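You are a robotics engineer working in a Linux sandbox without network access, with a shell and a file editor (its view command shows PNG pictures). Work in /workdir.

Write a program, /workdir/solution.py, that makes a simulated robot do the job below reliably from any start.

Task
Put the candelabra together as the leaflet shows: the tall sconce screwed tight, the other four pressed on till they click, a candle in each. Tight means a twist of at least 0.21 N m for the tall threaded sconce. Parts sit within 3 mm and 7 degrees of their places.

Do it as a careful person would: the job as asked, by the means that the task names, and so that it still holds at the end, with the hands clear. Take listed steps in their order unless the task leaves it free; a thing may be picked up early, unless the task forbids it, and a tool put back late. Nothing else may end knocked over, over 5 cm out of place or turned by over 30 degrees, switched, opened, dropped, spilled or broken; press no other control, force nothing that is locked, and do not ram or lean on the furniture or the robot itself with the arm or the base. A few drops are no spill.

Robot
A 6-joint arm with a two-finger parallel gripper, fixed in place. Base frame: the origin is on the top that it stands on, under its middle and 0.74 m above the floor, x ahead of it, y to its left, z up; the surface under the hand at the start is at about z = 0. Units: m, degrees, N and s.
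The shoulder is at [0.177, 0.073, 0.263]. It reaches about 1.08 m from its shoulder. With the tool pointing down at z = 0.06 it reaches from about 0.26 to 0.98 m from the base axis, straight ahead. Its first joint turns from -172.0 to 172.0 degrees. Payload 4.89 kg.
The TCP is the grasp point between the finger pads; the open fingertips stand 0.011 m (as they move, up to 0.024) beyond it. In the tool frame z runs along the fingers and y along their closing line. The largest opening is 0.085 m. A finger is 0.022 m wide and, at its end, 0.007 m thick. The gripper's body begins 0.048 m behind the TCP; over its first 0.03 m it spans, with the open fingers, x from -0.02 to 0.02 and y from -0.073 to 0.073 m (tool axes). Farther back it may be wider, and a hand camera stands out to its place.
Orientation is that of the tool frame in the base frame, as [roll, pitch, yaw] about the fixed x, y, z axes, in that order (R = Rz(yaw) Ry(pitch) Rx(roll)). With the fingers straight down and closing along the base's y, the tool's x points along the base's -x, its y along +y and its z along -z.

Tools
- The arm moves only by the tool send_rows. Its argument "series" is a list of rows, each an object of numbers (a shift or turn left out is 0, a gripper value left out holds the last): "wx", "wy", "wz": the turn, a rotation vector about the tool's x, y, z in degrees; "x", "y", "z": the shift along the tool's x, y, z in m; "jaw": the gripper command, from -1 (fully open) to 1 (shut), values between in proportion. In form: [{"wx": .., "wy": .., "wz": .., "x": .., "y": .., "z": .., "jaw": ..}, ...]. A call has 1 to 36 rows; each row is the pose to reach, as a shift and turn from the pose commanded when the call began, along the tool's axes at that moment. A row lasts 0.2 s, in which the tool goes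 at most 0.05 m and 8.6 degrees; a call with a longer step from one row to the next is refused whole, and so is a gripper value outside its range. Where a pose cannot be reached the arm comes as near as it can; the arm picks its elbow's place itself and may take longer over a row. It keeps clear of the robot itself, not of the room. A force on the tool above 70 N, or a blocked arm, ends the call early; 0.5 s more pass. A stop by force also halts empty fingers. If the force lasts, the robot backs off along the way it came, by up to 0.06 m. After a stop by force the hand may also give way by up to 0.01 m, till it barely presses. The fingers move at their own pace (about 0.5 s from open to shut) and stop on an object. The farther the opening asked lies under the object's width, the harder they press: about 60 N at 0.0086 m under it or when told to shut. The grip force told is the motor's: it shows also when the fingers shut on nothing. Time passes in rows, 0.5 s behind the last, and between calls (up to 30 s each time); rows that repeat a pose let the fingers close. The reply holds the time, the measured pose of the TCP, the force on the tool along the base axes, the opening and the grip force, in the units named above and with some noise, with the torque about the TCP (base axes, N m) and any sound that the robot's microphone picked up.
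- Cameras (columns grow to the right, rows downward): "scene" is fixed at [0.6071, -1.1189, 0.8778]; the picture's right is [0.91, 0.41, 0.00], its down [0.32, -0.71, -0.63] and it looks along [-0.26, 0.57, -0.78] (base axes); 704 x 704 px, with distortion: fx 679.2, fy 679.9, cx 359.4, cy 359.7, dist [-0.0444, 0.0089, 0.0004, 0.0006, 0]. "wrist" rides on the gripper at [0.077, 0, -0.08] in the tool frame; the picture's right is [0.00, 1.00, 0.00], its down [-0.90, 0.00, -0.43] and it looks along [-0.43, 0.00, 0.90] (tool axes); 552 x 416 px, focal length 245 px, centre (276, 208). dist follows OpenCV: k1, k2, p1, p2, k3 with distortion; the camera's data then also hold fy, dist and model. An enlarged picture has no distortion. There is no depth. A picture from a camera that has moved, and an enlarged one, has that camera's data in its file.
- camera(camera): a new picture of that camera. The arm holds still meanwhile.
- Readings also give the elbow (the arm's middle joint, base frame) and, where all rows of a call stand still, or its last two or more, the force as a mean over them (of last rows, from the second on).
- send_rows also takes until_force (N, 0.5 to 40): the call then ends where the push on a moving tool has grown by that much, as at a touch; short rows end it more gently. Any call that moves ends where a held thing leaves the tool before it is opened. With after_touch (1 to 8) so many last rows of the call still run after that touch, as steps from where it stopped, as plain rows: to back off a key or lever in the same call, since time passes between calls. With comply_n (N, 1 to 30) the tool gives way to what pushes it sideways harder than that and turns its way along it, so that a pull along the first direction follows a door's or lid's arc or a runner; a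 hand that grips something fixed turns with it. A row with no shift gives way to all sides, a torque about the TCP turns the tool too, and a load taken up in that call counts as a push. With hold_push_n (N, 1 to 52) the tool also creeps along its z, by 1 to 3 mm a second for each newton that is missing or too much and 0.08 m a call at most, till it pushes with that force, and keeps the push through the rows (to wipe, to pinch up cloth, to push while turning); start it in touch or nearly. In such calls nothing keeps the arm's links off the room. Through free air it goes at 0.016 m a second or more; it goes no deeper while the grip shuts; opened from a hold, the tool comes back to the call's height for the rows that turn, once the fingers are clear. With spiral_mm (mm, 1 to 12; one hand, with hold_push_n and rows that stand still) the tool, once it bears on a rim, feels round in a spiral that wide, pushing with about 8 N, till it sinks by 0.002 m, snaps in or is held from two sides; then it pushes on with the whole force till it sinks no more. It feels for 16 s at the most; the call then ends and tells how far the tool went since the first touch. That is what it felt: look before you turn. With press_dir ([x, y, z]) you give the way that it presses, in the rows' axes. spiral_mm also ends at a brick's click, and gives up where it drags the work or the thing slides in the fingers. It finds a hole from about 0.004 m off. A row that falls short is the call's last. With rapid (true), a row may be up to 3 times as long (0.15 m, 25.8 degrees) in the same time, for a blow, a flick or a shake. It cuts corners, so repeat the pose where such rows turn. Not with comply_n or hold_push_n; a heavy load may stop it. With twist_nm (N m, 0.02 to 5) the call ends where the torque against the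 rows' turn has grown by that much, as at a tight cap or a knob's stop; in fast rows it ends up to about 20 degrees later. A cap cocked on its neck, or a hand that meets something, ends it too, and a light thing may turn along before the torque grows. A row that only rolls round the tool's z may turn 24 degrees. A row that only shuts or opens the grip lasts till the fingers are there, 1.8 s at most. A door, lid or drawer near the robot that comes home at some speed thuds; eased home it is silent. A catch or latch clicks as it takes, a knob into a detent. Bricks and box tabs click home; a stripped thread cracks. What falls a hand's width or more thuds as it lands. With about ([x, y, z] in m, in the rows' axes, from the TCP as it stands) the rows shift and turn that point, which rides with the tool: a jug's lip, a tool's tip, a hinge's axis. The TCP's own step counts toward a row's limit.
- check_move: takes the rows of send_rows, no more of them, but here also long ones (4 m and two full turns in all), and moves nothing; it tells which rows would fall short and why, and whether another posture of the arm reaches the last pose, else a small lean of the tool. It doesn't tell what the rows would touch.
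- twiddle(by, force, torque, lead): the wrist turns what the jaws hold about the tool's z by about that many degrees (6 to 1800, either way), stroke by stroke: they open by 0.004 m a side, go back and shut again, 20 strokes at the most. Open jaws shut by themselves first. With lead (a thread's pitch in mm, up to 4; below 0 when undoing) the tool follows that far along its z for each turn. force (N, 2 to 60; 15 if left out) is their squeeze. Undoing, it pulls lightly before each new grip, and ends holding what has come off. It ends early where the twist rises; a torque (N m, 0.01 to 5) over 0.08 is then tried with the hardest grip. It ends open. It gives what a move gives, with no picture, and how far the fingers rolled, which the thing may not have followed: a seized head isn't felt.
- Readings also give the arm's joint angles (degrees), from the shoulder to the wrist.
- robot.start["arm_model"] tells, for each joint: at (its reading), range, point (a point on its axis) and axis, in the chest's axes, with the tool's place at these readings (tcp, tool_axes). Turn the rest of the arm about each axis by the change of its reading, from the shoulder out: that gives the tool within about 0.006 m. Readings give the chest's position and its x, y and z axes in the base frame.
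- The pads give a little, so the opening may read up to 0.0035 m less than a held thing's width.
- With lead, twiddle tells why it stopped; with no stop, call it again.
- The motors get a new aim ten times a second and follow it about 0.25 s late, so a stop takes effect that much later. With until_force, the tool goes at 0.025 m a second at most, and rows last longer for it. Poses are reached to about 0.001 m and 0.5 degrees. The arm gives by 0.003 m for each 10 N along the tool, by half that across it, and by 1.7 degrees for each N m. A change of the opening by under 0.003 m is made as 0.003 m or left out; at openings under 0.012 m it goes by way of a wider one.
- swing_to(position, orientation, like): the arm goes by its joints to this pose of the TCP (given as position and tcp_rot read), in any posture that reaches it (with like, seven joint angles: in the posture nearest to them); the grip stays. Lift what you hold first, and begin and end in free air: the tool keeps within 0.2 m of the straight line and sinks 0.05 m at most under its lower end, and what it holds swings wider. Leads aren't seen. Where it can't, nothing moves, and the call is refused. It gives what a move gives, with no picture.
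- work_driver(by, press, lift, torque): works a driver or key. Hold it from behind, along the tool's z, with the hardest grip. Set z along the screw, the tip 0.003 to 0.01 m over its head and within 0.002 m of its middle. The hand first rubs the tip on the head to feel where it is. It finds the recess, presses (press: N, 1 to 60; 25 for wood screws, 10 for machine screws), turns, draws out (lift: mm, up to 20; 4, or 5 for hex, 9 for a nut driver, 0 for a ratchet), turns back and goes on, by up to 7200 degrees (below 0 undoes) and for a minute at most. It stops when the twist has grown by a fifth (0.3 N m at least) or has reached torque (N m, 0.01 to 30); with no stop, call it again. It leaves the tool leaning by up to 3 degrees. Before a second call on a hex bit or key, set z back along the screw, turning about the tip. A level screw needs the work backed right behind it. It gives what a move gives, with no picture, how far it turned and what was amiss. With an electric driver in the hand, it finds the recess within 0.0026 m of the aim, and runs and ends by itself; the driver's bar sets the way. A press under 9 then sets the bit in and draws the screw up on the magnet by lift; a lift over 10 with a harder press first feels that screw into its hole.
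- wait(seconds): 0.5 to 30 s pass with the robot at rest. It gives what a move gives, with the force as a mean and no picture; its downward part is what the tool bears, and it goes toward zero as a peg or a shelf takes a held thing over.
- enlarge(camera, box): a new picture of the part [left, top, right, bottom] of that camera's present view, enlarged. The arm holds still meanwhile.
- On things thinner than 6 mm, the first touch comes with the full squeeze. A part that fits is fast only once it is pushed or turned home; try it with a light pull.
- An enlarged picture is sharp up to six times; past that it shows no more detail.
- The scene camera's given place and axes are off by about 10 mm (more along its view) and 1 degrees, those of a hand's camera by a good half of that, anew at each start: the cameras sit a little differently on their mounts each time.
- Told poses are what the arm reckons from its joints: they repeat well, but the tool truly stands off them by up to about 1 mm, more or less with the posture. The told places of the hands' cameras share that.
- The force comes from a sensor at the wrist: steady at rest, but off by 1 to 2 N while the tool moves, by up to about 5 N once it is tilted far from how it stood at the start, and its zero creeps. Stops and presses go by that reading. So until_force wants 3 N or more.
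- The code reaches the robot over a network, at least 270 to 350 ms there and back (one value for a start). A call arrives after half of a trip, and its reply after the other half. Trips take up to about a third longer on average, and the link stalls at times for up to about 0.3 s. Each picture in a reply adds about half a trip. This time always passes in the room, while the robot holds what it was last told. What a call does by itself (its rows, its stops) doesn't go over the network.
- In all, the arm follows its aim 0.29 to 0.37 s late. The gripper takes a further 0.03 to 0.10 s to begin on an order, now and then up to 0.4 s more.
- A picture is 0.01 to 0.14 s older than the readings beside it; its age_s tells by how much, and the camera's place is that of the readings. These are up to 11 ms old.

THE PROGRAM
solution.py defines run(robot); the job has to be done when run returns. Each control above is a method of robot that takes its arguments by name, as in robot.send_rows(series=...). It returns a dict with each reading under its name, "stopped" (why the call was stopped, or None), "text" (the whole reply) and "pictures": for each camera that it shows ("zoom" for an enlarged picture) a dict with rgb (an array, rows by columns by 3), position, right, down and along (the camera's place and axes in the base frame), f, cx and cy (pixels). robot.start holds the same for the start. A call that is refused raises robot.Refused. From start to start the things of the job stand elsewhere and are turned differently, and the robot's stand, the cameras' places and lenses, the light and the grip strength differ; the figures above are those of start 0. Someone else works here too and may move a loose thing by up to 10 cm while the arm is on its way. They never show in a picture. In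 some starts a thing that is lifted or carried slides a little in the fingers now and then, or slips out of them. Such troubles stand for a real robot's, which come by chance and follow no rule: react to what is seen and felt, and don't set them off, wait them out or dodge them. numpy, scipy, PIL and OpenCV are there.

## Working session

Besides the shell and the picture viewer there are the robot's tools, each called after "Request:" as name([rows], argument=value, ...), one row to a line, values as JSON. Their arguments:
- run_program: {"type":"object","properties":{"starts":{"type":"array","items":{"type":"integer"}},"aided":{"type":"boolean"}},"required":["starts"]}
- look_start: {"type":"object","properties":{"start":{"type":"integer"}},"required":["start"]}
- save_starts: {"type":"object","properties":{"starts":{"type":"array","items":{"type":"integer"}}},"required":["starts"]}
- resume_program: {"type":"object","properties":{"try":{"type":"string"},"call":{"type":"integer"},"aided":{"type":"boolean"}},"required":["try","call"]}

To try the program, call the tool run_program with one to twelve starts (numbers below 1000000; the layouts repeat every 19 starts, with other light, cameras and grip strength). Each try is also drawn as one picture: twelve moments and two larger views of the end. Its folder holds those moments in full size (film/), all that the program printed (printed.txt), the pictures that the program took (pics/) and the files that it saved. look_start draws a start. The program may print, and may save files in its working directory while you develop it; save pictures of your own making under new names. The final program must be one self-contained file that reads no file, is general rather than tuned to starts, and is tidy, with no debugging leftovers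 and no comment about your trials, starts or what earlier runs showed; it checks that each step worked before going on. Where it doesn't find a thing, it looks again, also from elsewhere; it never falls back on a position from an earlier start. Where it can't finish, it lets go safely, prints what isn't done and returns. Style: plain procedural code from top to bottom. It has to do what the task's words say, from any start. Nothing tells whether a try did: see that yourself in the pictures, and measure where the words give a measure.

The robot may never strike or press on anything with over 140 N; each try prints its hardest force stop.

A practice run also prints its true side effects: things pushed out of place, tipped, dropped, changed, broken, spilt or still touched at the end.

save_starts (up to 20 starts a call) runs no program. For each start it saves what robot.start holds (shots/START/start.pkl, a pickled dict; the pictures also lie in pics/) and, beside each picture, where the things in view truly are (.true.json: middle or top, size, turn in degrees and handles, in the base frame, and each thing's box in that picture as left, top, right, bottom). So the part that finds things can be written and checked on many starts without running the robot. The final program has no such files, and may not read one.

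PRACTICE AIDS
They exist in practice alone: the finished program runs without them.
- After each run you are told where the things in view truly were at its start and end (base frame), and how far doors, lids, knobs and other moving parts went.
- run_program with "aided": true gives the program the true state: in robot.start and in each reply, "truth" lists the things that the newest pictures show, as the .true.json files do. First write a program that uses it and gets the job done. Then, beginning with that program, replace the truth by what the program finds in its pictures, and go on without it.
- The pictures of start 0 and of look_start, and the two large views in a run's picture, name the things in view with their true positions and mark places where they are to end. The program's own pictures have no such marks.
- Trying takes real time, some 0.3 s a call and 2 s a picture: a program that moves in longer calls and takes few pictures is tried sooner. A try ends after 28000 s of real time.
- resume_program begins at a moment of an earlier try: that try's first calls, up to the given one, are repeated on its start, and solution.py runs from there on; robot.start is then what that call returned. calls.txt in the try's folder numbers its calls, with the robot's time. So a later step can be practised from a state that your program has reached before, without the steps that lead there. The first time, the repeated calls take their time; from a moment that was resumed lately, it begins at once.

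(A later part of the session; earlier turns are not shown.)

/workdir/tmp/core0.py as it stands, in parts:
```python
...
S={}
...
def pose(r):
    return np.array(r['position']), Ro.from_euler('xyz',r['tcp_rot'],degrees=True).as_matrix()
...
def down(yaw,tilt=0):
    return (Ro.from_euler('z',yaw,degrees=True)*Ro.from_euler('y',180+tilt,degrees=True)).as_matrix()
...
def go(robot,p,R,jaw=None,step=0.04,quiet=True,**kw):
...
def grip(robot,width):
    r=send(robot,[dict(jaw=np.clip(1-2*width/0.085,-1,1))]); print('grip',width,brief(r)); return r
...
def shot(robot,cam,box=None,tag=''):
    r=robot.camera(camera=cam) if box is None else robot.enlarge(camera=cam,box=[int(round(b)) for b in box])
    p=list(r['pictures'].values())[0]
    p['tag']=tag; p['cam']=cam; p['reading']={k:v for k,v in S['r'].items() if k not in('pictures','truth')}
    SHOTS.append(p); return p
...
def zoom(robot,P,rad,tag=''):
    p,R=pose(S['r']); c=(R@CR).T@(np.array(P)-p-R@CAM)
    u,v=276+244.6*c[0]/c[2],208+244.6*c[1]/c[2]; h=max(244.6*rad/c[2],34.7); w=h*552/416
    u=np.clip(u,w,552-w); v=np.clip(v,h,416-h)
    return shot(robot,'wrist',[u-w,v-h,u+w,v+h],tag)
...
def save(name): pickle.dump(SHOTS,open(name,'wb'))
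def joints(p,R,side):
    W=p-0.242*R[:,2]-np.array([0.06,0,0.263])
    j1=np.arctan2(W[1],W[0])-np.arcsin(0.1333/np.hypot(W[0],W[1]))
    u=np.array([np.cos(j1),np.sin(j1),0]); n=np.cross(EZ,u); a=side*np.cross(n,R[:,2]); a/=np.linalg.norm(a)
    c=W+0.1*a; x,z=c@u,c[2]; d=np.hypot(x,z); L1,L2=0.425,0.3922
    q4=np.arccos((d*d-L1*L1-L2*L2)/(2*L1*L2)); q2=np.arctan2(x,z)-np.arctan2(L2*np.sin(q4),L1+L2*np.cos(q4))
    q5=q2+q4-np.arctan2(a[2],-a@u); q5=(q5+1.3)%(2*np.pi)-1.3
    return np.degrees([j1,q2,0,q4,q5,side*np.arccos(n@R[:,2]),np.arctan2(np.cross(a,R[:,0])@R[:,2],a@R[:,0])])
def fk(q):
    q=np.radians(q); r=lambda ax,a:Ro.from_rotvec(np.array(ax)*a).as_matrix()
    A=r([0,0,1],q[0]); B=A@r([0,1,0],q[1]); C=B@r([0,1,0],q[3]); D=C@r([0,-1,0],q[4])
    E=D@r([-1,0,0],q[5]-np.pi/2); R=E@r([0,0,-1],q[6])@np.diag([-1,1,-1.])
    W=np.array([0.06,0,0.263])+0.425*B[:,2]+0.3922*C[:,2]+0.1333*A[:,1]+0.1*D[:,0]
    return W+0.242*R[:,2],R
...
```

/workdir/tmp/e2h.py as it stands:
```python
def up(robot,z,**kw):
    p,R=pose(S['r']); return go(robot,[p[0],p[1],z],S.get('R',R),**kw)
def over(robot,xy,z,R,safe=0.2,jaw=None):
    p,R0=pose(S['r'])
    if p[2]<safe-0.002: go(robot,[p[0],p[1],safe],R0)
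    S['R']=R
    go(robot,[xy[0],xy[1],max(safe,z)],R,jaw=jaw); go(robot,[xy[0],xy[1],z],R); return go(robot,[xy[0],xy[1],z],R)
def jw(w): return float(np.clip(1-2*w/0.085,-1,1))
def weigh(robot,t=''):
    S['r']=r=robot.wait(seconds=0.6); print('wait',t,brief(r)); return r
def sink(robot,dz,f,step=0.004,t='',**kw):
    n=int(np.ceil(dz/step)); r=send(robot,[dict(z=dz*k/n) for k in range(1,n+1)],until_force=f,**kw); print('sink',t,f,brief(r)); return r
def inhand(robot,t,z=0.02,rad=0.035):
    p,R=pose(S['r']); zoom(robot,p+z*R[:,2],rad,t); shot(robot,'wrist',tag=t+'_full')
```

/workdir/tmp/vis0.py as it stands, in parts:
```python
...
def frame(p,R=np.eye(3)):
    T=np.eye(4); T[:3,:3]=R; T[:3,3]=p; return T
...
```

```bash
cd /workdir; cat tmp/vis0.py; echo ------; cat tmp/geofit.py; echo -----; cat tmp/pr.sh; cat tmp/grid.py
```

```text
import numpy as np, cv2
from scipy.spatial.transform import Rotation
def rot(v): return Rotation.from_rotvec(v).as_matrix()
def frame(p,R=np.eye(3)):
    T=np.eye(4); T[:3,:3]=R; T[:3,3]=p; return T
def apply(T,P): return P@T[:3,:3].T+T[:3,3]
def inv(T): return frame(-T[:3,:3].T@T[:3,3],T[:3,:3].T)
def lathe(profile,sides=40,x=0.0,y=0.0):
    a=np.arange(sides)*2*np.pi/sides
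    k=2/(1+np.cos(np.pi/sides))
    return np.array([np.c_[x+k*r*np.cos(a),y+k*r*np.sin(a),np.full(sides,z)] for r,z in profile])/1000
def block(profile,x=0.0,y=0.0):
    return np.array([[[x+a,y+b,z],[x-a,y+b,z],[x-a,y-b,z],[x+a,y-b,z]] for a,b,z in profile])/1000
def mesh(*lofts):
    quads,ends,sides,flat=[],[],[],[]; base=0
    for rings in lofts:
        nxt=np.roll(rings,-1,1)
        q=np.stack([rings[:-1],nxt[:-1],nxt[1:],rings[1:]],2)
        ids=base+np.arange(q.shape[0]*q.shape[1]).reshape(q.shape[:2]); base+=ids.size
        quads.append(q.reshape(-1,4,3)); flat.append(np.full(ids.size,0.99 if rings.shape[1]==4 else 0.5))
        ends+= [q[:,:,[0,1]].reshape(-1,2,3),q[:,:,[0,3]].reshape(-1,2,3)]
        sides+=[np.c_[ids.ravel(),np.roll(ids,1,0).ravel()],np.c_[ids.ravel(),np.roll(ids,1,1).ravel()]]
    quads,ends,sides,flat=map(np.concatenate,(quads,ends,sides,flat))
    n=np.cross(quads[:,2]-quads[:,0],quads[:,3]-quads[:,1]); n/=np.linalg.norm(n,axis=1,keepdims=True)+1e-15
    keep=np.linalg.norm(ends[:,0]-ends[:,1],axis=1)>1e-6
    ends,sides=ends[keep],sides[keep]
    return dict(quads=quads,normals=n,ends=ends,sides=sides,sharp=np.sum(n[sides[:,0]]*n[sides[:,1]],1)<flat[sides[:,0]])
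def hidden(shape,eye,P):
    q=shape['quads']-eye; n=shape['normals']; h=np.sum(q[:,0]*n,1); front=h<0
    q,n,h=q[front],n[front],h[front]; d=P-eye
    hit=(d@n.T)*(1-0.0006/np.linalg.norm(d,axis=1))[:,None]<h
    for k in range(4): hit&=d@np.cross(q[:,k],q[:,(k+1)%4]).T<=1e-12
    return hit.any(1)
def project(view,P):
    c=apply(inv(view['T']),P)
    return c[...,:2]/np.maximum(c[...,2:],1e-3)*view['f']+view['c']
def contour(shape,T,view,count=300,blockers=()):
    eye=apply(inv(T),view['T'][:3,3])
    front=np.sum((eye-shape['quads'][:,0])*shape['normals'],1)>0
    a,b=front[shape['sides']].T
    ids=np.flatnonzero((a!=b)|(a&shape['sharp']))
    px=project(view,apply(T,shape['ends'][ids])); step=px[:,1]-px[:,0]; length=np.linalg.norm(step,axis=1)+1e-9
    run=np.cumsum(length); at=np.arange(2.0,run[-1],max(4.0,run[-1]/(3*count)))
    k=np.searchsorted(run,at); s=(1-(run[k]-at)/length[k])[:,None]
    e=ids[k]; P=shape['ends'][e,0]*(1-s)+shape['ends'][e,1]*s
    X=apply(T,P); uv=project(view,X); h,w=view['rgb'].shape[:2]
    ok=(uv>4).all(1)&(uv[:,0]<w-5)&(uv[:,1]<h-5)
    ok[ok]=~hidden(shape,eye,P[ok])
    for other,U in blockers: ok[ok]=~hidden(other,apply(inv(U),view['T'][:3,3]),apply(inv(U),X[ok]))
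    tangent=(step/length[:,None])[k]
    return X[ok],uv[ok],tangent[ok],(a!=b)[e][ok],e[ok],s[ok]
MIX=np.array([[0.33,0.34,0.33],[0.7,0,-0.7],[-0.5,1.0,-0.5]],np.float32)
def features(rgb):
    return np.log(cv2.GaussianBlur(rgb.astype(np.float32),(0,0),0.9)+25)@MIX.T
def edges(view,uv,tangent,reach):
    normal=tangent[:,::-1]*[1,-1]; t=np.arange(-reach-2,reach+3.0)
    prof=0
    for s in (-2,0,2):
        g=((uv+s*tangent)[:,None]+t[None,:,None]*normal[:,None]).astype(np.float32)
        prof=prof+cv2.remap(view['feat'],g[...,0],g[...,1],cv2.INTER_LINEAR,borderMode=cv2.BORDER_REPLICATE)/3
    g=np.linalg.norm(prof[:,2:]-prof[:,:-2],axis=2)/2
    l,m,r=g[:,:-2],g[:,1:-1],g[:,2:]
    peak=(m>l)&(m>=r)
    off=t[2:-2]+0.5*(l-r)/np.minimum(l-2*m+r,-1e-9)*peak
    return normal,off,peak*m**2/(m**2+0.03**2)
def draw(view,items,scale=1):
    im=cv2.resize(view['rgb'],None,fx=scale,fy=scale,interpolation=cv2.INTER_CUBIC)
    for shape,T in items:
        X,uv,*_=contour(shape,T,view)
        for u in (uv+0.5)*scale-0.5: cv2.circle(im,(int(u[0]*16),int(u[1]*16)),10,(0,255,0),-1,cv2.LINE_AA,4)
    return im
def make_view(p,mount=np.eye(4),shift=np.zeros(3)):
    C=np.c_[p['right'],p['down'],p['along']]; u,_,vt=np.linalg.svd(C)
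    told=frame(np.array(p['position'])-shift,u@vt)
    return dict(rgb=p['rgb'],feat=features(p['rgb']),told=told,T=told@mount,f=p['f'],c=np.array([p['cx'],p['cy']])-0.5)
------
import sys; sys.path.insert(0,'/workdir/tmp')
from vis0 import *
from PIL import Image
def geofit(G,shapes,poses,views,tags,sched,mount=None,fixed=(),viewprior=(0.0003,0.0005),gsig=2.0,pin=()):
    G=dict(G); G0=dict(G); names=list(poses); keys=[k for k in G if k not in fixed]
    mount=np.eye(4) if mount is None else mount; dv=np.zeros((len(views),6))
    nP=6+6*len(names)+len(keys)+6*len(views)
    for sig,freeg in sched:
        sh=shapes(G); dsh=[]
        if freeg:
            for k in keys:
                g=dict(G); g[k]+=0.01; dsh.append(shapes(g))
        Js,offs,ws,sc=[],[],[],[]
        for i,(v,tl) in enumerate(zip(views,tags)):
          v['T']=v['told']@mount@frame(dv[i,:3],rot(dv[i,3:]))
          for t in tl:
            T=poses[t]; s_=sh[t.split('#')[0]]; X,uv,tan,sil,e,s=contour(s_,T,v,blockers=[(sh[o.split('#')[0]],poses[o]) for o in tl if o!=t])
            if not len(X): continue
            C,o=v['T'][:3,:3],v['T'][:3,3]; c=(X-o)@C; ppm=v['f']/c[:,2]
            n,off,w=edges(v,uv,tan,int(np.clip(3*sig*ppm.mean(),4,70)))
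            g=(np.c_[n,-(n*c[:,:2]).sum(1)/c[:,2]]*ppm[:,None])@C.T
            J=np.zeros((len(X),nP)); Jc=-np.c_[g@C,np.cross(X-o,g)@C]
            J[:,:6]=Jc; k=6+6*names.index(t); J[:,k:k+6]=np.c_[g,np.cross(X-T[:3,3],g)]
            k=6+6*len(names)
            for j,d in enumerate(dsh):
                de=(d[t.split('#')[0]]['ends'][e]-s_['ends'][e])/0.01
                J[:,k+j]=(((de[:,0]*(1-s)+de[:,1]*s)@T[:3,:3].T)*g).sum(1)
            k+=len(keys)+6*i; J[:,k:k+6]=Jc
            Js.append(J); offs.append(off); ws.append(w); sc.append(np.maximum(sig*ppm,0.8)[:,None])
        pri=np.r_[[0.01]*3,[0.02]*3,np.concatenate([[0.01,0.01,1e-6,1e-5,1e-5,0.1] if t in pin else [0.01]*3+[0.1]*3 for t in names]),[gsig]*len(keys),([viewprior[0]]*3+[viewprior[1]]*3)*len(views)]
        x0=np.r_[np.zeros(6+6*len(names)),[G[k]-G0[k] for k in keys],dv.ravel()]
        x=np.zeros(nP)
        for it in range(6):
            H=np.diag(1/pri**2); b=-x0/pri**2; res=[]
            for J,off,w,s in zip(Js,offs,ws,sc):
                r=off-(J@x)[:,None]; p=w*np.exp(-0.5*(r/s)**2); q=p.sum(1); tgt=(p*off).sum(1)/(q+1e-9); W=q/(q+0.15)/s[:,0]**2/10
                H+=J.T@(J*W[:,None]); b+=J.T@(W*tgt); res.append((q/(q+0.15)).mean())
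            x=np.linalg.solve(H,b)
        mount=mount@frame(x[:3],rot(x[3:6]))
        for i,t in enumerate(names):
            d=x[6+6*i:12+6*i]; poses[t]=frame(poses[t][:3,3]+d[:3],rot(d[3:])@poses[t][:3,:3])
        k=6+6*len(names)
        for j,kk in enumerate(keys): G[kk]+=x[k+j]
        dv+=x[k+len(keys):].reshape(-1,6)
    sd=np.sqrt(np.diag(np.linalg.inv(H)))
    np.set_printoptions(suppress=True,linewidth=200)
    print('mount',(mount[:3,3]*1000).round(2),Rotation.from_matrix(mount[:3,:3]).as_rotvec(degrees=True).round(2),'sd',(sd[:6]*1000).round(2))
    for t in names: print(t,(poses[t][:3,3]*1000).round(2),poses[t][:3,2].round(3),np.degrees(np.arctan2(poses[t][1,0],poses[t][0,0])).round(1))
    print(' '.join(f'{kk}={G[kk]:.2f}({sd[k+j]:.2f})' for j,kk in enumerate(keys)))
    print('inl',np.round(res,2)); print('view rms',(dv.std(0)*1000).round(2))
    return G,mount,dv
-----
sed 's/time_s: //; s/position: //; s/tcp_rot: //; s/ft_force: [^|]*| mean force:/mf/; s/ft_force/f/; s/torque/t/; s/grasp_force/g/; s/width/w/; s/the force on the tool changed.*/TOUCH/' $1 | cut -c1-260
import sys, numpy as np
from PIL import Image, ImageDraw
out=sys.argv[1]; cols=int(sys.argv[2]); w=int(sys.argv[3]); fs=sys.argv[4:]
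ims=[]
for f in fs:
    im=Image.open(f).convert('RGB'); im=im.resize((w,int(im.height*w/im.width)),Image.LANCZOS)
    ImageDraw.Draw(im).text((4,4),f.split('/')[-1],fill=(255,255,0)); ims.append(im)
h=max(i.height for i in ims); rows=(len(ims)+cols-1)//cols
o=Image.new('RGB',(w*cols,h*rows))
for k,im in enumerate(ims): o.paste(im,(k%cols*w,k//cols*h))
o.save(out)
```

Request:
resume_program(try="006_start9", call=138)

```text
start 9: the program crashed; ended at 261 s after 35 calls; force stops 0; side effects: ca crown is still touched; picture: runs/011_start9/film.png
truly, at the start (base frame, m): iron candelabra foot middle [0.393, -0.571, 0.069], turned -115.0 degrees; long cross arm middle [0.215, -0.77, 0.018], turned 90.0 degrees; short red candle middle [0.38, -0.335, 0.068], turned 90.0 degrees; short red candle middle [0.38, -0.275, 0.068], turned 90.0 degrees; short cross arm middle [0.22, -0.315, 0.018], turned 90.0 degrees; short red candle middle [0.38, -0.215, 0.068], turned 90.0 degrees; short red candle middle [0.315, -0.305, 0.068], turned 90.0 degrees; oak spacer bead middle [0.327, -0.729, 0.025], turned 11.0 degrees; short red candle middle [0.315, -0.245, 0.068], turned 90.0 degrees; drip sconce middle [0.305, -0.835, 0.026], turned 90.0 degrees; drip sconce middle [0.435, -0.865, 0.017], turned 141.0 degrees; drip sconce middle [0.38, -0.795, 0.026], turned 90.0 degrees; drip sconce middle [0.451, -0.748, 0.017], turned 119.0 degrees; tall threaded sconce middle [0.237, -0.182, 0.024], turned 42.0 degrees
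truly, at the end (base frame, m): iron candelabra foot middle [0.315, -0.53, 0.069], turned -90.0 degrees; long cross arm middle [0.315, -0.53, 0.074], turned 90.0 degrees; short red candle middle [0.38, -0.335, 0.068], turned 90.0 degrees; short red candle middle [0.38, -0.275, 0.068], turned 90.0 degrees; short cross arm middle [0.314, -0.531, 0.116], turned 180.0 degrees; short red candle middle [0.38, -0.215, 0.068], turned 90.0 degrees; short red candle middle [0.315, -0.305, 0.068], turned 90.0 degrees; oak spacer bead middle [0.314, -0.531, 0.091], turned 11.0 degrees; short red candle middle [0.315, -0.245, 0.068], turned 90.0 degrees; drip sconce middle [0.305, -0.835, 0.026], turned 90.0 degrees; drip sconce middle [0.435, -0.865, 0.017], turned 141.0 degrees; drip sconce middle [0.38, -0.795, 0.026], turned 90.0 degrees; drip sconce middle [0.451, -0.748, 0.017], turned 119.0 degrees; tall threaded sconce middle [0.508, -0.238, 0.308], turned 173.0 degrees
237.9
[0.2395, -0.1842, 0.035] -80 would fall short: row 2 (row 2: joint 6 at its end (1 is at the shoulder); short by 0.087 m and 1.0 degrees; no clear posture reaches the last pose fr
[0.2395, -0.1842, 0.035] -125 every row is in reach
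[0.2395, -0.1842, 0.035] -180 every row is in reach
[0.2395, -0.1842, 0.035] -210 every row is in reach
[0.213, -0.165, 0.035] -80 would fall short: row 1, 2 (row 1: joint 6 at its end (1 is at the shoulder); short by 0.011 m and 6.0 degrees; no clear posture reaches the last pose
[0.213, -0.165, 0.035] -125 every row is in reach
[0.213, -0.165, 0.035] -180 every row is in reach
[0.213, -0.165, 0.035] -210 every row is in reach
go [ 0.2393 -0.1852  0.038 ] time_s: 251.8 | position: [0.2392, -0.1841, 0.0378] | tcp_rot: [179.9, 0.0, 55.0] | ft_force: [-0.5, 0.4, 0.5] | torque: [-0.08, -0.07, 0.01] | width: 0.0403 | grasp_force: 0.1
grip 0 time_s: 253.4 | position: [0.2392, -0.1845, 0.0379] | tcp_rot: [-179.8, 0.0, 55.0] | ft_force: [-0.2, -0.3, 0.4] | mean force: [-0.27, -0.17, 0.56] | torque: [-0.04, -0.06, 0.01] | width: 0.0281 | grasp_force: 45.8
wait tall time_s: 257.1 | position: [0.2395, -0.1843, 0.1998] | tcp_rot: [-179.7, 0.0, 55.0] | ft_force: [-0.3, 0.0, -2.1] | mean force: [-0.32, 0.04, -2.04] | torque: [0.0, -0.06, -0.01] | width: 0.0281 | grasp_force: 46.0
swing [ -77.     2.2    0.   126.8  -51.3  -90.2 -132. ] [-63.3 -11.8   0.  130.2 118.5  90.  -63.3]
[ -72.4   -2.5    0.   127.9    5.3  -30.1 -109.1] [ 0.494 -0.236  0.312] [-72.6, -2.5, 0.0, 127.9, 5.0, -30.2, -109.3] [0.4941, -0.236, 0.3125] 260.6
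Traceback (most recent call last):
  File "solution.py", line 119, in run
    swing(robot,[0.34,-0.26,0.25],down(0),1)
    ~~~~~^^^^^^^^^^^^^^^^^^^^^^^^^^^^^^^^^^^
  File "solution.py", line 86, in swing
    S['r']=r=robot.swing_to(position=P.tolist(),orientation=Ro.from_matrix(Q).as_euler('xyz',degrees=True).tolist(),like=q.tolist())
             ~~~~~~~~~~~~~~^^^^^^^^^^^^^^^^^^^^^^^^^^^^^^^^^^^^^^^^^^^^^^^^^^^^^^^^^^^^^^^^^^^^^^^^^^^^^^^^^^^^^^^^^^^^^^^^^^^^^^^^^
Refused: it found no way there; nothing moved
```

```bash
cd /workdir; bash tmp/pr.sh runs/011_start9/printed.txt | head -30; ls runs/011_start9 runs/011_start9/pics; tail -40 runs/011_start9/calls.txt | cut -c1-200
```

```text
swing [-63.2 -11.6   0.  130.1 118.3  90.2 -63.4] [ -71.     6.7    0.   121.6  -51.7  -90.  -125.9]
[-65.8  -5.5   0.  127.3  61.6  30.1 -84.2] [ 0.47  -0.076  0.332] [-65.8, -5.5, 0.0, 127.3, 61.9, 30.3, -84.0] [0.4702, -0.0756, 0.3319] 233.1
[ -68.4    0.6    0.   124.4    5.   -29.9 -105. ] [ 0.519 -0.227  0.316] [-68.6, 0.8, 0.0, 124.3, 4.8, -29.6, -105.3] [0.5192, -0.2273, 0.3158] 235.5
[ -71.     6.7    0.   121.6  -51.7  -90.  -125.9] [ 0.27 -0.2   0.2 ] [-71.4, 6.5, 0.0, 121.8, -51.5, -89.8, -126.3] [0.2699, -0.2, 0.1999] 237.9
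[0.2395, -0.1842, 0.035] -80 would fall short: row 2 (row 2: joint 6 at its end (1 is at the shoulder); short by 0.087 m and 1.0 degrees; no clear posture reaches the last pose fr
[0.2395, -0.1842, 0.035] -125 every row is in reach
[0.2395, -0.1842, 0.035] -180 every row is in reach
[0.2395, -0.1842, 0.035] -210 every row is in reach
[0.213, -0.165, 0.035] -80 would fall short: row 1, 2 (row 1: joint 6 at its end (1 is at the shoulder); short by 0.011 m and 6.0 degrees; no clear posture reaches the last pose
[0.213, -0.165, 0.035] -125 every row is in reach
[0.213, -0.165, 0.035] -180 every row is in reach
[0.213, -0.165, 0.035] -210 every row is in reach
go [ 0.2393 -0.1852  0.038 ] 251.8 | [0.2392, -0.1841, 0.0378] | [179.9, 0.0, 55.0] | f: [-0.5, 0.4, 0.5] | t: [-0.08, -0.07, 0.01] | w: 0.0403 | g: 0.1
grip 0 253.4 | [0.2392, -0.1845, 0.0379] | [-179.8, 0.0, 55.0] | mf [-0.27, -0.17, 0.56] | t: [-0.04, -0.06, 0.01] | w: 0.0281 | g: 45.8
wait tall 257.1 | [0.2395, -0.1843, 0.1998] | [-179.7, 0.0, 55.0] | mf [-0.32, 0.04, -2.04] | t: [0.0, -0.06, -0.01] | w: 0.0281 | g: 46.0
swing [ -77.     2.2    0.   126.8  -51.3  -90.2 -132. ] [-63.3 -11.8   0.  130.2 118.5  90.  -63.3]
[ -72.4   -2.5    0.   127.9    5.3  -30.1 -109.1] [ 0.494 -0.236  0.312] [-72.6, -2.5, 0.0, 127.9, 5.0, -30.2, -109.3] [0.4941, -0.236, 0.3125] 260.6
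Traceback (most recent call last):
  File "solution.py", line 119, in run
    swing(robot,[0.34,-0.26,0.25],down(0),1)
    ~~~~~^^^^^^^^^^^^^^^^^^^^^^^^^^^^^^^^^^^
  File "solution.py", line 86, in swing
    S['r']=r=robot.swing_to(position=P.tolist(),orientation=Ro.from_matrix(Q).as_euler('xyz',degrees=True).tolist(),like=q.tolist())
             ~~~~~~~~~~~~~~^^^^^^^^^^^^^^^^^^^^^^^^^^^^^^^^^^^^^^^^^^^^^^^^^^^^^^^^^^^^^^^^^^^^^^^^^^^^^^^^^^^^^^^^^^^^^^^^^^^^^^^^^
runs/011_start9:
calls.txt
film
film.png
pics
printed.txt
solution.py

runs/011_start9/pics:
167_zoom.json
167_zoom.png
173_wrist.json
173_wrist.png
176_wrist.json
176_wrist.png
179_wrist.json
179_wrist.png
185_scene.json
185_scene.png
197_zoom.json
197_zoom.png
203_zoom.json
203_zoom.png
204_wrist.json
204_wrist.png
133 197.3 s wait
134 198.7 s send_rows
135 200.3 s send_rows
136 200.7 s camera
137 201.2 s enlarge
138 201.7 s enlarge
139 203.3 s wait
140 204.9 s send_rows
141 210.1 s send_rows
142 213.2 s send_rows
143 213.5 s camera
144 218.9 s send_rows
145 224.2 s send_rows
146 224.5 s camera
147 228.3 s send_rows
148 228.7 s camera
149 230.7 s send_rows
150 233.1 s swing_to
151 235.5 s swing_to
152 237.9 s swing_to
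153 238.2 s camera
154 238.8 s check_move
155 239.1 s check_move
156 239.5 s check_move
157 239.8 s check_move
158 240.2 s check_move
159 240.5 s check_move
160 240.9 s check_move
161 241.2 s check_move
162 242.7 s send_rows
163 244.3 s send_rows
164 245.7 s send_rows
165 246.1 s enlarge
166 251.8 s send_rows
167 253.4 s send_rows
168 255.6 s send_rows
169 257.1 s wait
170 257.4 s enlarge
171 257.9 s camera
172 260.6 s swing_to
```

View /workdir/runs/011_start9/film.png

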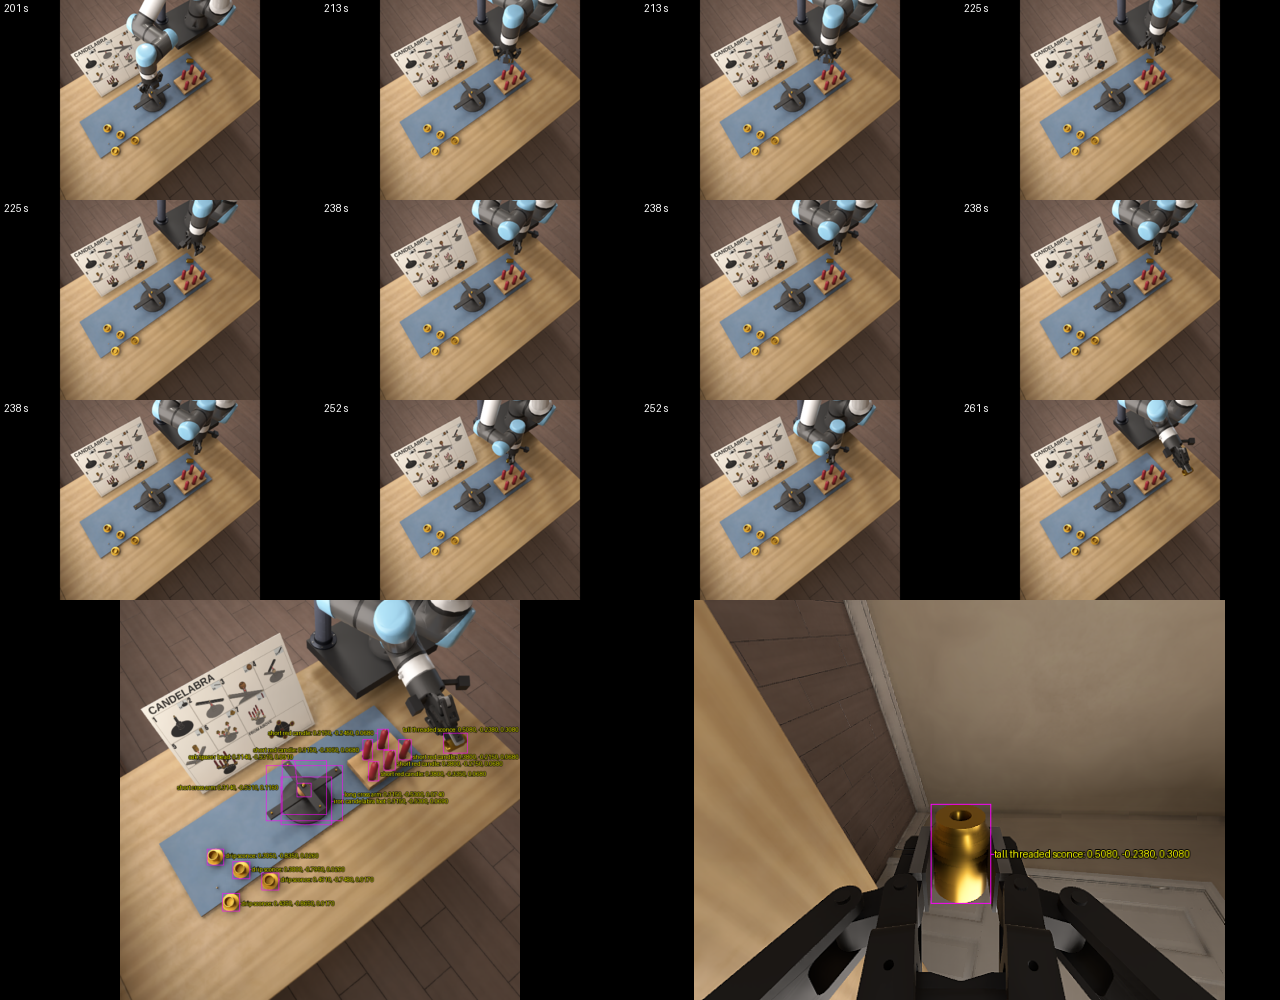

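```bash
cd /workdir; python3 tmp/grid.py tmp/g.png 3 552 runs/011_start9/pics/{173_wrist,176_wrist,179_wrist,197_zoom,203_zoom,204_wrist}.png; cat runs/011_start9/pics/173_wrist.json; cat shots/9/pics/*scene.true.json | head -60
```

```text
{"position": [0.3551, -0.354, 0.2983], "right": [-0.7073, -0.7069, 0.002], "down": [-0.636, 0.6377, 0.4346], "along": [-0.3085, 0.3061, -0.9006], "f": 244.6, "cx": 276.0, "cy": 208.0, "age_s": 0.037}{"time_s": 0.0, "things": [{"name": "iron candelabra foot", "centre": [0.393, -0.571, 0.069], "size": [0.15, 0.15, 0.12], "yaw": -115.0, "tilt": 0, "foot_top_z": [0.009, 0.129], "box": [289, 358, 380, 446]}, {"name": "long cross arm", "centre": [0.215, -0.77, 0.018], "size": [0.244, 0.024, 0.017], "yaw": 90.0, "tilt": 0, "foot_top_z": [0.009, 0.026], "box": [106, 340, 241, 436]}, {"name": "short red candle", "centre": [0.38, -0.335, 0.068], "size": [0.021, 0.021, 0.11], "yaw": 90.0, "tilt": 0, "foot_top_z": [0.013, 0.123], "box": [437, 284, 455, 318]}, {"name": "short red candle", "centre": [0.38, -0.275, 0.068], "size": [0.021, 0.021, 0.11], "yaw": 90.0, "tilt": 0, "foot_top_z": [0.013, 0.123], "box": [464, 264, 484, 299]}, {"name": "short cross arm", "centre": [0.22, -0.315, 0.018], "size": [0.176, 0.024, 0.017], "yaw": 90.0, "tilt": 0, "foot_top_z": [0.009, 0.026], "box": [351, 217, 437, 278]}, {"name": "short red candle", "centre": [0.38, -0.215, 0.068], "size": [0.021, 0.021, 0.11], "yaw": 90.0, "tilt": 0, "foot_top_z": [0.013, 0.123], "box": [490, 245, 512, 281]}, {"name": "short red candle", "centre": [0.315, -0.305, 0.068], "size": [0.021, 0.021, 0.11], "yaw": 90.0, "tilt": 0, "foot_top_z": [0.013, 0.123], "box": [427, 245, 444, 281]}, {"name": "oak spacer bead", "centre": [0.327, -0.729, 0.025], "size": [0.038, 0.038, 0.032], "yaw":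 11.0, "tilt": 0, "foot_top_z": [0.009, 0.041], "box": [217, 411, 243, 436]}, {"name": "short red candle", "centre": [0.315, -0.245, 0.068], "size": [0.021, 0.021, 0.11], "yaw": 90.0, "tilt": 0, "foot_top_z": [0.013, 0.123], "box": [453, 227, 472, 263]}, {"name": "drip sconce", "centre": [0.305, -0.835, 0.026], "size": [0.045, 0.045, 0.033], "yaw": 90.0, "tilt": 0, "foot_top_z": [0.009, 0.042], "box": [153, 438, 182, 466]}, {"name": "drip sconce", "centre": [0.435, -0.865, 0.017], "size": [0.045, 0.045, 0.033], "yaw": 141.0, "tilt": 1, "foot_top_z": [0.0, 0.034], "box": [180, 516, 210, 547]}, {"name": "drip sconce", "centre": [0.38, -0.795, 0.026], "size": [0.045, 0.045, 0.033], "yaw": 90.0, "tilt": 0, "foot_top_z": [0.009, 0.042], "box": [198, 460, 228, 490]}, {"name": "drip sconce", "centre": [0.451, -0.748, 0.017], "size": [0.045, 0.045, 0.033], "yaw": 119.0, "tilt": 0, "foot_top_z": [0.0, 0.033], "box": [249, 480, 279, 510]}, {"name": "tall threaded sconce", "centre": [0.237, -0.182, 0.024], "size": [0.029, 0.029, 0.042], "yaw": 42.0, "tilt": 90, "foot_top_z": [0.009, 0.038], "box": [445, 204, 470, 221]}]}
```

View /workdir/tmp/g.png

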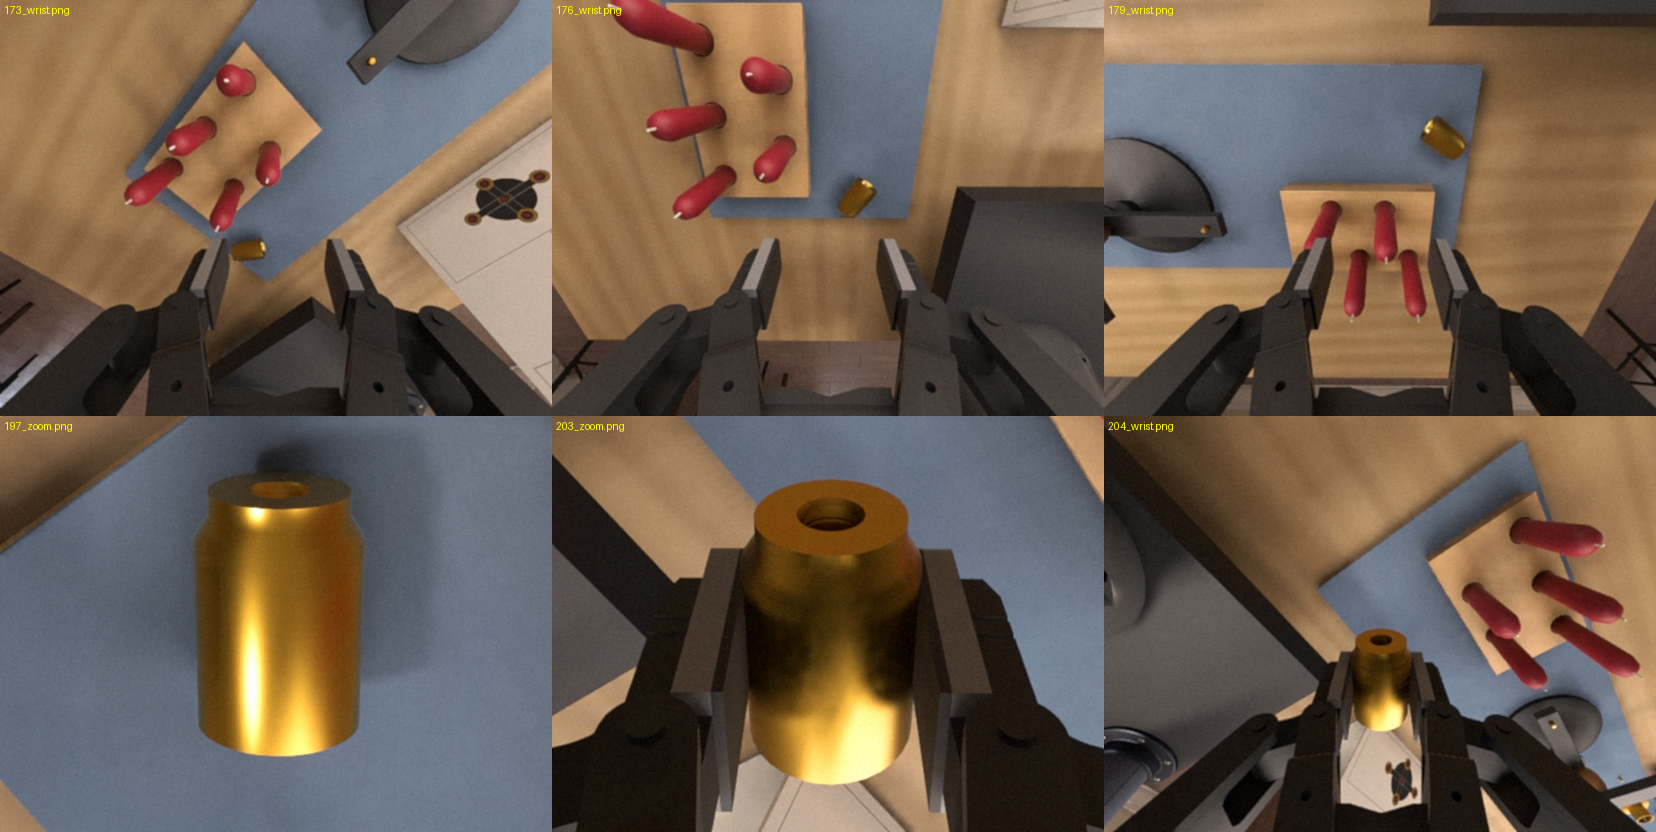

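```bash
cd /workdir; cat > tmp/tri.py <<'E'
import json,numpy as np,sys
sys.path.insert(0,'tmp'); from vis0 import *
M=frame(np.array([-0.23,1.16,-2.81])/1000,rot(np.radians([-0.5,-0.18,-0.18])))
def ray(f,uv):
    p=json.load(open(f)); T=frame(p['position'],np.c_[p['right'],p['down'],p['along']])@M
    d=T[:3,:3]@np.array([(uv[0]+.5-p['cx'])/p['f'],(uv[1]+.5-p['cy'])/p['f'],1]); return T[:3,3],d/np.linalg.norm(d)
def tri(*obs):
    A=0;b=0
    for f,uv in obs:
        o,d=ray('runs/011_start9/pics/%s_wrist.json'%f,uv); P=np.eye(3)-np.outer(d,d); A=A+P; b=b+P@o
    return np.linalg.solve(A,b).round(4)
print('plate bottom',tri((173,(311,297)),(176,(405,187)),(179,(326,25))))
print('plate top',tri((173,(318,318)),(176,(422,203))))
print('rack top corner',tri((173,(321,129)),(176,(250,3)),(179,(176,190))), tri((176,(257,196)),(179,(330,190))), tri((173,(243,42)),(176,(114,3))))
print('board',tri((173,(266,280)),(176,(355,217)),(179,(378,66))))
E
python3 tmp/tri.py; python3 - <<'E'
import pickle,json,glob
import numpy as np
for s in range(19):
    d=pickle.load(open(f'shots/{s}/start.pkl','rb'))
    print(s,d['position'],d['tcp_rot'],d['joint angles'],d['chest position'],[round(x,3) for x in d['arm_model']['joints'][0]['point']] if 'joints' in d['arm_model'] else d['arm_model'].keys())
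print(d['arm_model'])
E
```

```text
plate bottom [ 0.1514 -0.2144  0.0692]
plate top [ 0.1543 -0.2179  0.1059]
rack top corner [ 0.2932 -0.3594  0.0322] [ 0.2926 -0.1895  0.0318] [ 0.4025 -0.3587  0.0347]
board [ 0.1713 -0.149   0.0046]
0 [0.4732, -0.4133, 0.2765] [-180.0, 0.0, -179.9] [-58.3, 14.9, 0.0, 98.5, 113.3, 90.0, -58.3] [-0.0, -0.0002, 0.263] dict_keys(['at', 'range', 'point', 'axis', 'slides', 'tcp', 'tool_axes'])
1 [-0.0138, -0.5553, 0.2914] [-180.0, 0.0, -180.0] [-111.4, 10.9, 0.0, 101.1, 112.0, 90.0, -111.4] [-0.0001, 0.0001, 0.2631] dict_keys(['at', 'range', 'point', 'axis', 'slides', 'tcp', 'tool_axes'])
2 [0.5774, -0.061, 0.2844] [-180.0, 0.0, 180.0] [-21.6, 6.1, 0.0, 107.8, 113.9, 90.0, -21.6] [0.0, 0.0001, 0.263] dict_keys(['at', 'range', 'point', 'axis', 'slides', 'tcp', 'tool_axes'])
3 [0.5946, -0.2331, 0.2594] [180.0, 0.0, -180.0] [-36.8, 15.7, 0.0, 100.2, 115.9, 90.1, -36.8] [-0.0, 0.0, 0.263] dict_keys(['at', 'range', 'point', 'axis', 'slides', 'tcp', 'tool_axes'])
4 [0.4681, -0.3556, 0.2801] [-179.8, 0.1, -179.9] [-55.4, 9.0, 0.0, 105.3, 114.4, 90.0, -55.4] [-0.0001, -0.0002, 0.2631] dict_keys(['at', 'range', 'point', 'axis', 'slides', 'tcp', 'tool_axes'])
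5 [0.3676, -0.4638, 0.2798] [179.9, -0.1, 180.0] [-70.4, 11.1, 0.0, 102.6, 113.7, 90.0, -70.4] [-0.0001, -0.0, 0.2631] dict_keys(['at', 'range', 'point', 'axis', 'slides', 'tcp', 'tool_axes'])
6 [0.4583, -0.3915, 0.3038] [-179.9, 0.0, -179.9] [-58.4, 10.1, 0.0, 100.2, 110.3, 90.0, -58.4] [-0.0, 0.0, 0.2631] dict_keys(['at', 'range', 'point', 'axis', 'slides', 'tcp', 'tool_axes'])
7 [-0.0488, -0.5585, 0.3021] [180.0, 0.0, 179.8] [-114.6, 11.6, 0.0, 98.6, 110.2, 90.0, -114.4] [0.0001, 0.0, 0.2628] dict_keys(['at', 'range', 'point', 'axis', 'slides', 'tcp', 'tool_axes'])
8 [0.1811, -0.4479, 0.2829] [-179.9, 0.0, -180.0] [-91.7, -1.7, 0.0, 116.2, 114.6, 90.0, -91.7] [-0.0001, -0.0001, 0.2629] dict_keys(['at', 'range', 'point', 'axis', 'slides', 'tcp', 'tool_axes'])
9 [0.5455, -0.3315, 0.3573] [-180.0, 0.1, -179.9] [-47.5, 11.9, 0.0, 89.8, 101.8, 89.9, -47.6] [0.0001, -0.0001, 0.2631] dict_keys(['at', 'range', 'point', 'axis', 'slides', 'tcp', 'tool_axes'])
10 [0.332, -0.5051, 0.3366] [-180.0, 0.0, 180.0] [-75.2, 10.8, 0.0, 94.3, 105.0, 90.0, -75.2] [0.0, 0.0001, 0.2631] dict_keys(['at', 'range', 'point', 'axis', 'slides', 'tcp', 'tool_axes'])
11 [0.4424, -0.2668, 0.3189] [180.0, 0.0, -180.0] [-51.6, -3.3, 0.0, 112.1, 108.8, 90.0, -51.6] [-0.0, 0.0002, 0.263] dict_keys(['at', 'range', 'point', 'axis', 'slides', 'tcp', 'tool_axes'])
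12 [0.0299, -0.5279, 0.3363] [-180.0, 0.0, 180.0] [-108.0, 4.7, 0.0, 101.4, 106.0, 90.0, -107.9] [-0.0, -0.0, 0.2629] dict_keys(['at', 'range', 'point', 'axis', 'slides', 'tcp', 'tool_axes'])
13 [0.2607, -0.3518, 0.272] [-179.9, 0.0, 179.9] [-79.6, -9.8, 0.0, 125.2, 115.5, 90.0, -79.5] [-0.0001, -0.0, 0.263] dict_keys(['at', 'range', 'point', 'axis', 'slides', 'tcp', 'tool_axes'])
14 [0.4543, -0.185, 0.3521] [-179.9, -0.1, 180.0] [-43.0, -9.1, 0.0, 112.1, 103.0, 90.1, -43.0] [-0.0001, -0.0001, 0.263] dict_keys(['at', 'range', 'point', 'axis', 'slides', 'tcp', 'tool_axes'])
15 [0.2982, 0.3378, 0.3089] [179.9, 0.0, 179.9] [35.9, -10.7, 0.0, 120.1, 109.4, 90.0, 36.0] [0.0002, -0.0001, 0.263] dict_keys(['at', 'range', 'point', 'axis', 'slides', 'tcp', 'tool_axes'])
16 [0.0827, -0.5973, 0.3363] [-180.0, 0.1, -180.0] [-100.8, 14.0, 0.0, 90.3, 104.3, 89.9, -100.8] [-0.0001, -0.0002, 0.2632] dict_keys(['at', 'range', 'point', 'axis', 'slides', 'tcp', 'tool_axes'])
17 [0.2124, -0.4315, 0.263] [-179.9, 0.0, -180.0] [-87.6, -1.3, 0.0, 119.1, 117.9, 90.0, -87.7] [0.0001, -0.0003, 0.263] dict_keys(['at', 'range', 'point', 'axis', 'slides', 'tcp', 'tool_axes'])
18 [0.2696, -0.4502, 0.2741] [-180.0, 0.0, -180.0] [-80.7, 3.4, 0.0, 112.5, 115.9, 90.0, -80.7] [-0.0001, -0.0, 0.2632] dict_keys(['at', 'range', 'point', 'axis', 'slides', 'tcp', 'tool_axes'])
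{'at': [-80.69, 3.41, 0.0, 112.46, 115.91, 90.0, -80.69], 'range': [[-170.0, 170.0], [-95.0, 112.0], [0.0, 0.0], [2.0, 164.0], [-66.0, 273.0], [-170.0, 170.0], [-175.0, 175.0]], 'point': [[0.06, 0.0, 0.0], [0.1962, 0.0223, 0.0], [0.1962, 0.0223, 0.0], [0.071, -0.0238, 0.4243], [0.1281, -0.3719, 0.2532], [0.2534, -0.3513, 0.2532], [0.2696, -0.4501, 0.1533]], 'axis': [[0.0, 0.0, 1.0], [0.9868, 0.1619, 0.0], [0.0, 0.0, 0.0], [0.9868, 0.1619, 0.0], [-0.9868, -0.1619, 0.0], [-0.1619, 0.9868, -0.0007], [0.0001, -0.0007, -1.0]], 'slides': [False, False, False, False, False, False, False], 'tcp': [0.2696, -0.4502, 0.0113], 'tool_axes': [[-1.0, 0.0, -0.0001], [0.0, 1.0, -0.0007], [0.0001, -0.0007, -1.0]]}
```

View /workdir/tmp/m0.png

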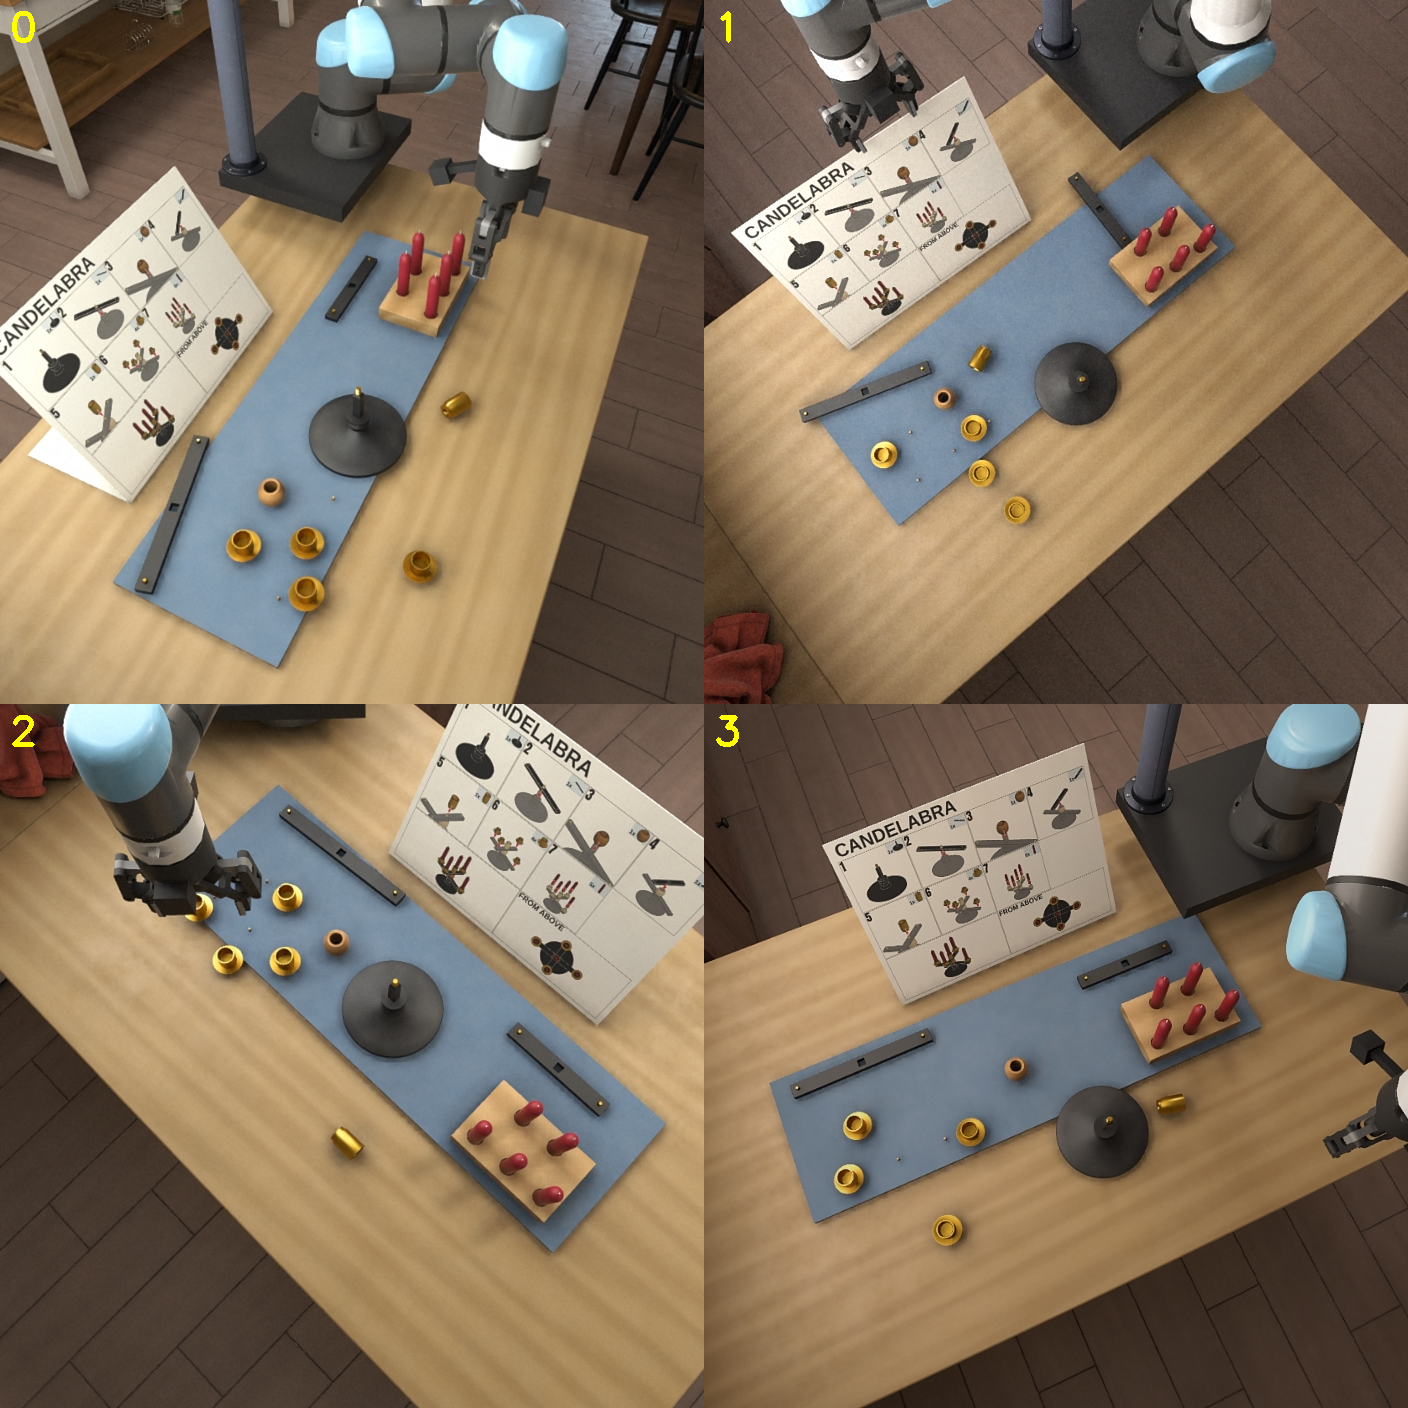

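```bash
cd /workdir; cat > tmp/e5.py <<'E'
def swing2(robot,p,R,side):
    q0=np.array(S['r']['joint angles']); q1=joints(np.array(p),R,side)
    a=0; step=1/3
    while a<0.999:
        b=min(1,a+step); q=q0+(q1-q0)*b; P,Q=fk(q)
        try:
            S['r']=r=robot.swing_to(position=P.tolist(),orientation=Ro.from_matrix(Q).as_euler('xyz',degrees=True).tolist(),like=q.tolist())
            print('ok',q.round(1),r['joint angles']); a=b; step=1/3
        except robot.Refused as e:
            print('refused',q.round(1),e); step*=0.7
            if step<0.03: raise
def run(robot):
    S['r']=robot.wait(seconds=0.5)
    swing2(robot,[0.34,-0.26,0.25],down(0),1)
    S['R']=down(0)
    over(robot,[0.55,-0.5],0.04,down(0),safe=0.25); sink(robot,0.016,4); grip(robot,0.045); up(robot,0.12)
    C=np.array([0.55,-0.5,0.0142]); zoom(robot,C,0.035,'lying')
    R=down(0,55); P=C+[0.004,0,0]-0.009*R[:,2]+[0,0,0.005]
    go(robot,P+[0,0,0.08],R); go(robot,P+[0,0,0.02],R); go(robot,P,R,until_force=6,quiet=False); zoom(robot,C,0.035,'pre'); grip(robot,0)
    p,R=pose(S['r']); c=R.T@(C-p); print('in hand',c)
    go(robot,P+[0,0,0.08],R); weigh(robot); inhand(robot,'tilt')
    R=down(0,-35); P=np.array([0.55,-0.5,0.021])-R@c
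    go(robot,P+[0,0,0.08],R); go(robot,P+[0,0,0.01],R); shot(robot,'scene'); go(robot,P-[0,0,0.004],R,until_force=4,quiet=False); weigh(robot); grip(robot,0.045)
    p,R=pose(S['r']); go(robot,p-0.06*R[:,2],R); zoom(robot,[0.55,-0.5,0.021],0.035,'stand')
    go(robot,[0.55,-0.5,0.12],down(0)); zoom(robot,[0.55,-0.5,0.021],0.035,'stand')
    go(robot,[0.55,-0.5,0.04],down(0),until_force=6,quiet=False); grip(robot,0); S['R']=down(0); up(robot,0.2); weigh(robot); inhand(robot,'upright')
    over(robot,[0.3151,-0.5305],0.18,down(0)); inhand(robot,'above',0.05); weigh(robot)
    sink(robot,0.025,5); weigh(robot); inhand(robot,'on',0.04)
    save('s5.pkl')
E
cat tmp/core0.py tmp/e2h.py tmp/e5.py > solution.py
```

```text
(no output)
```

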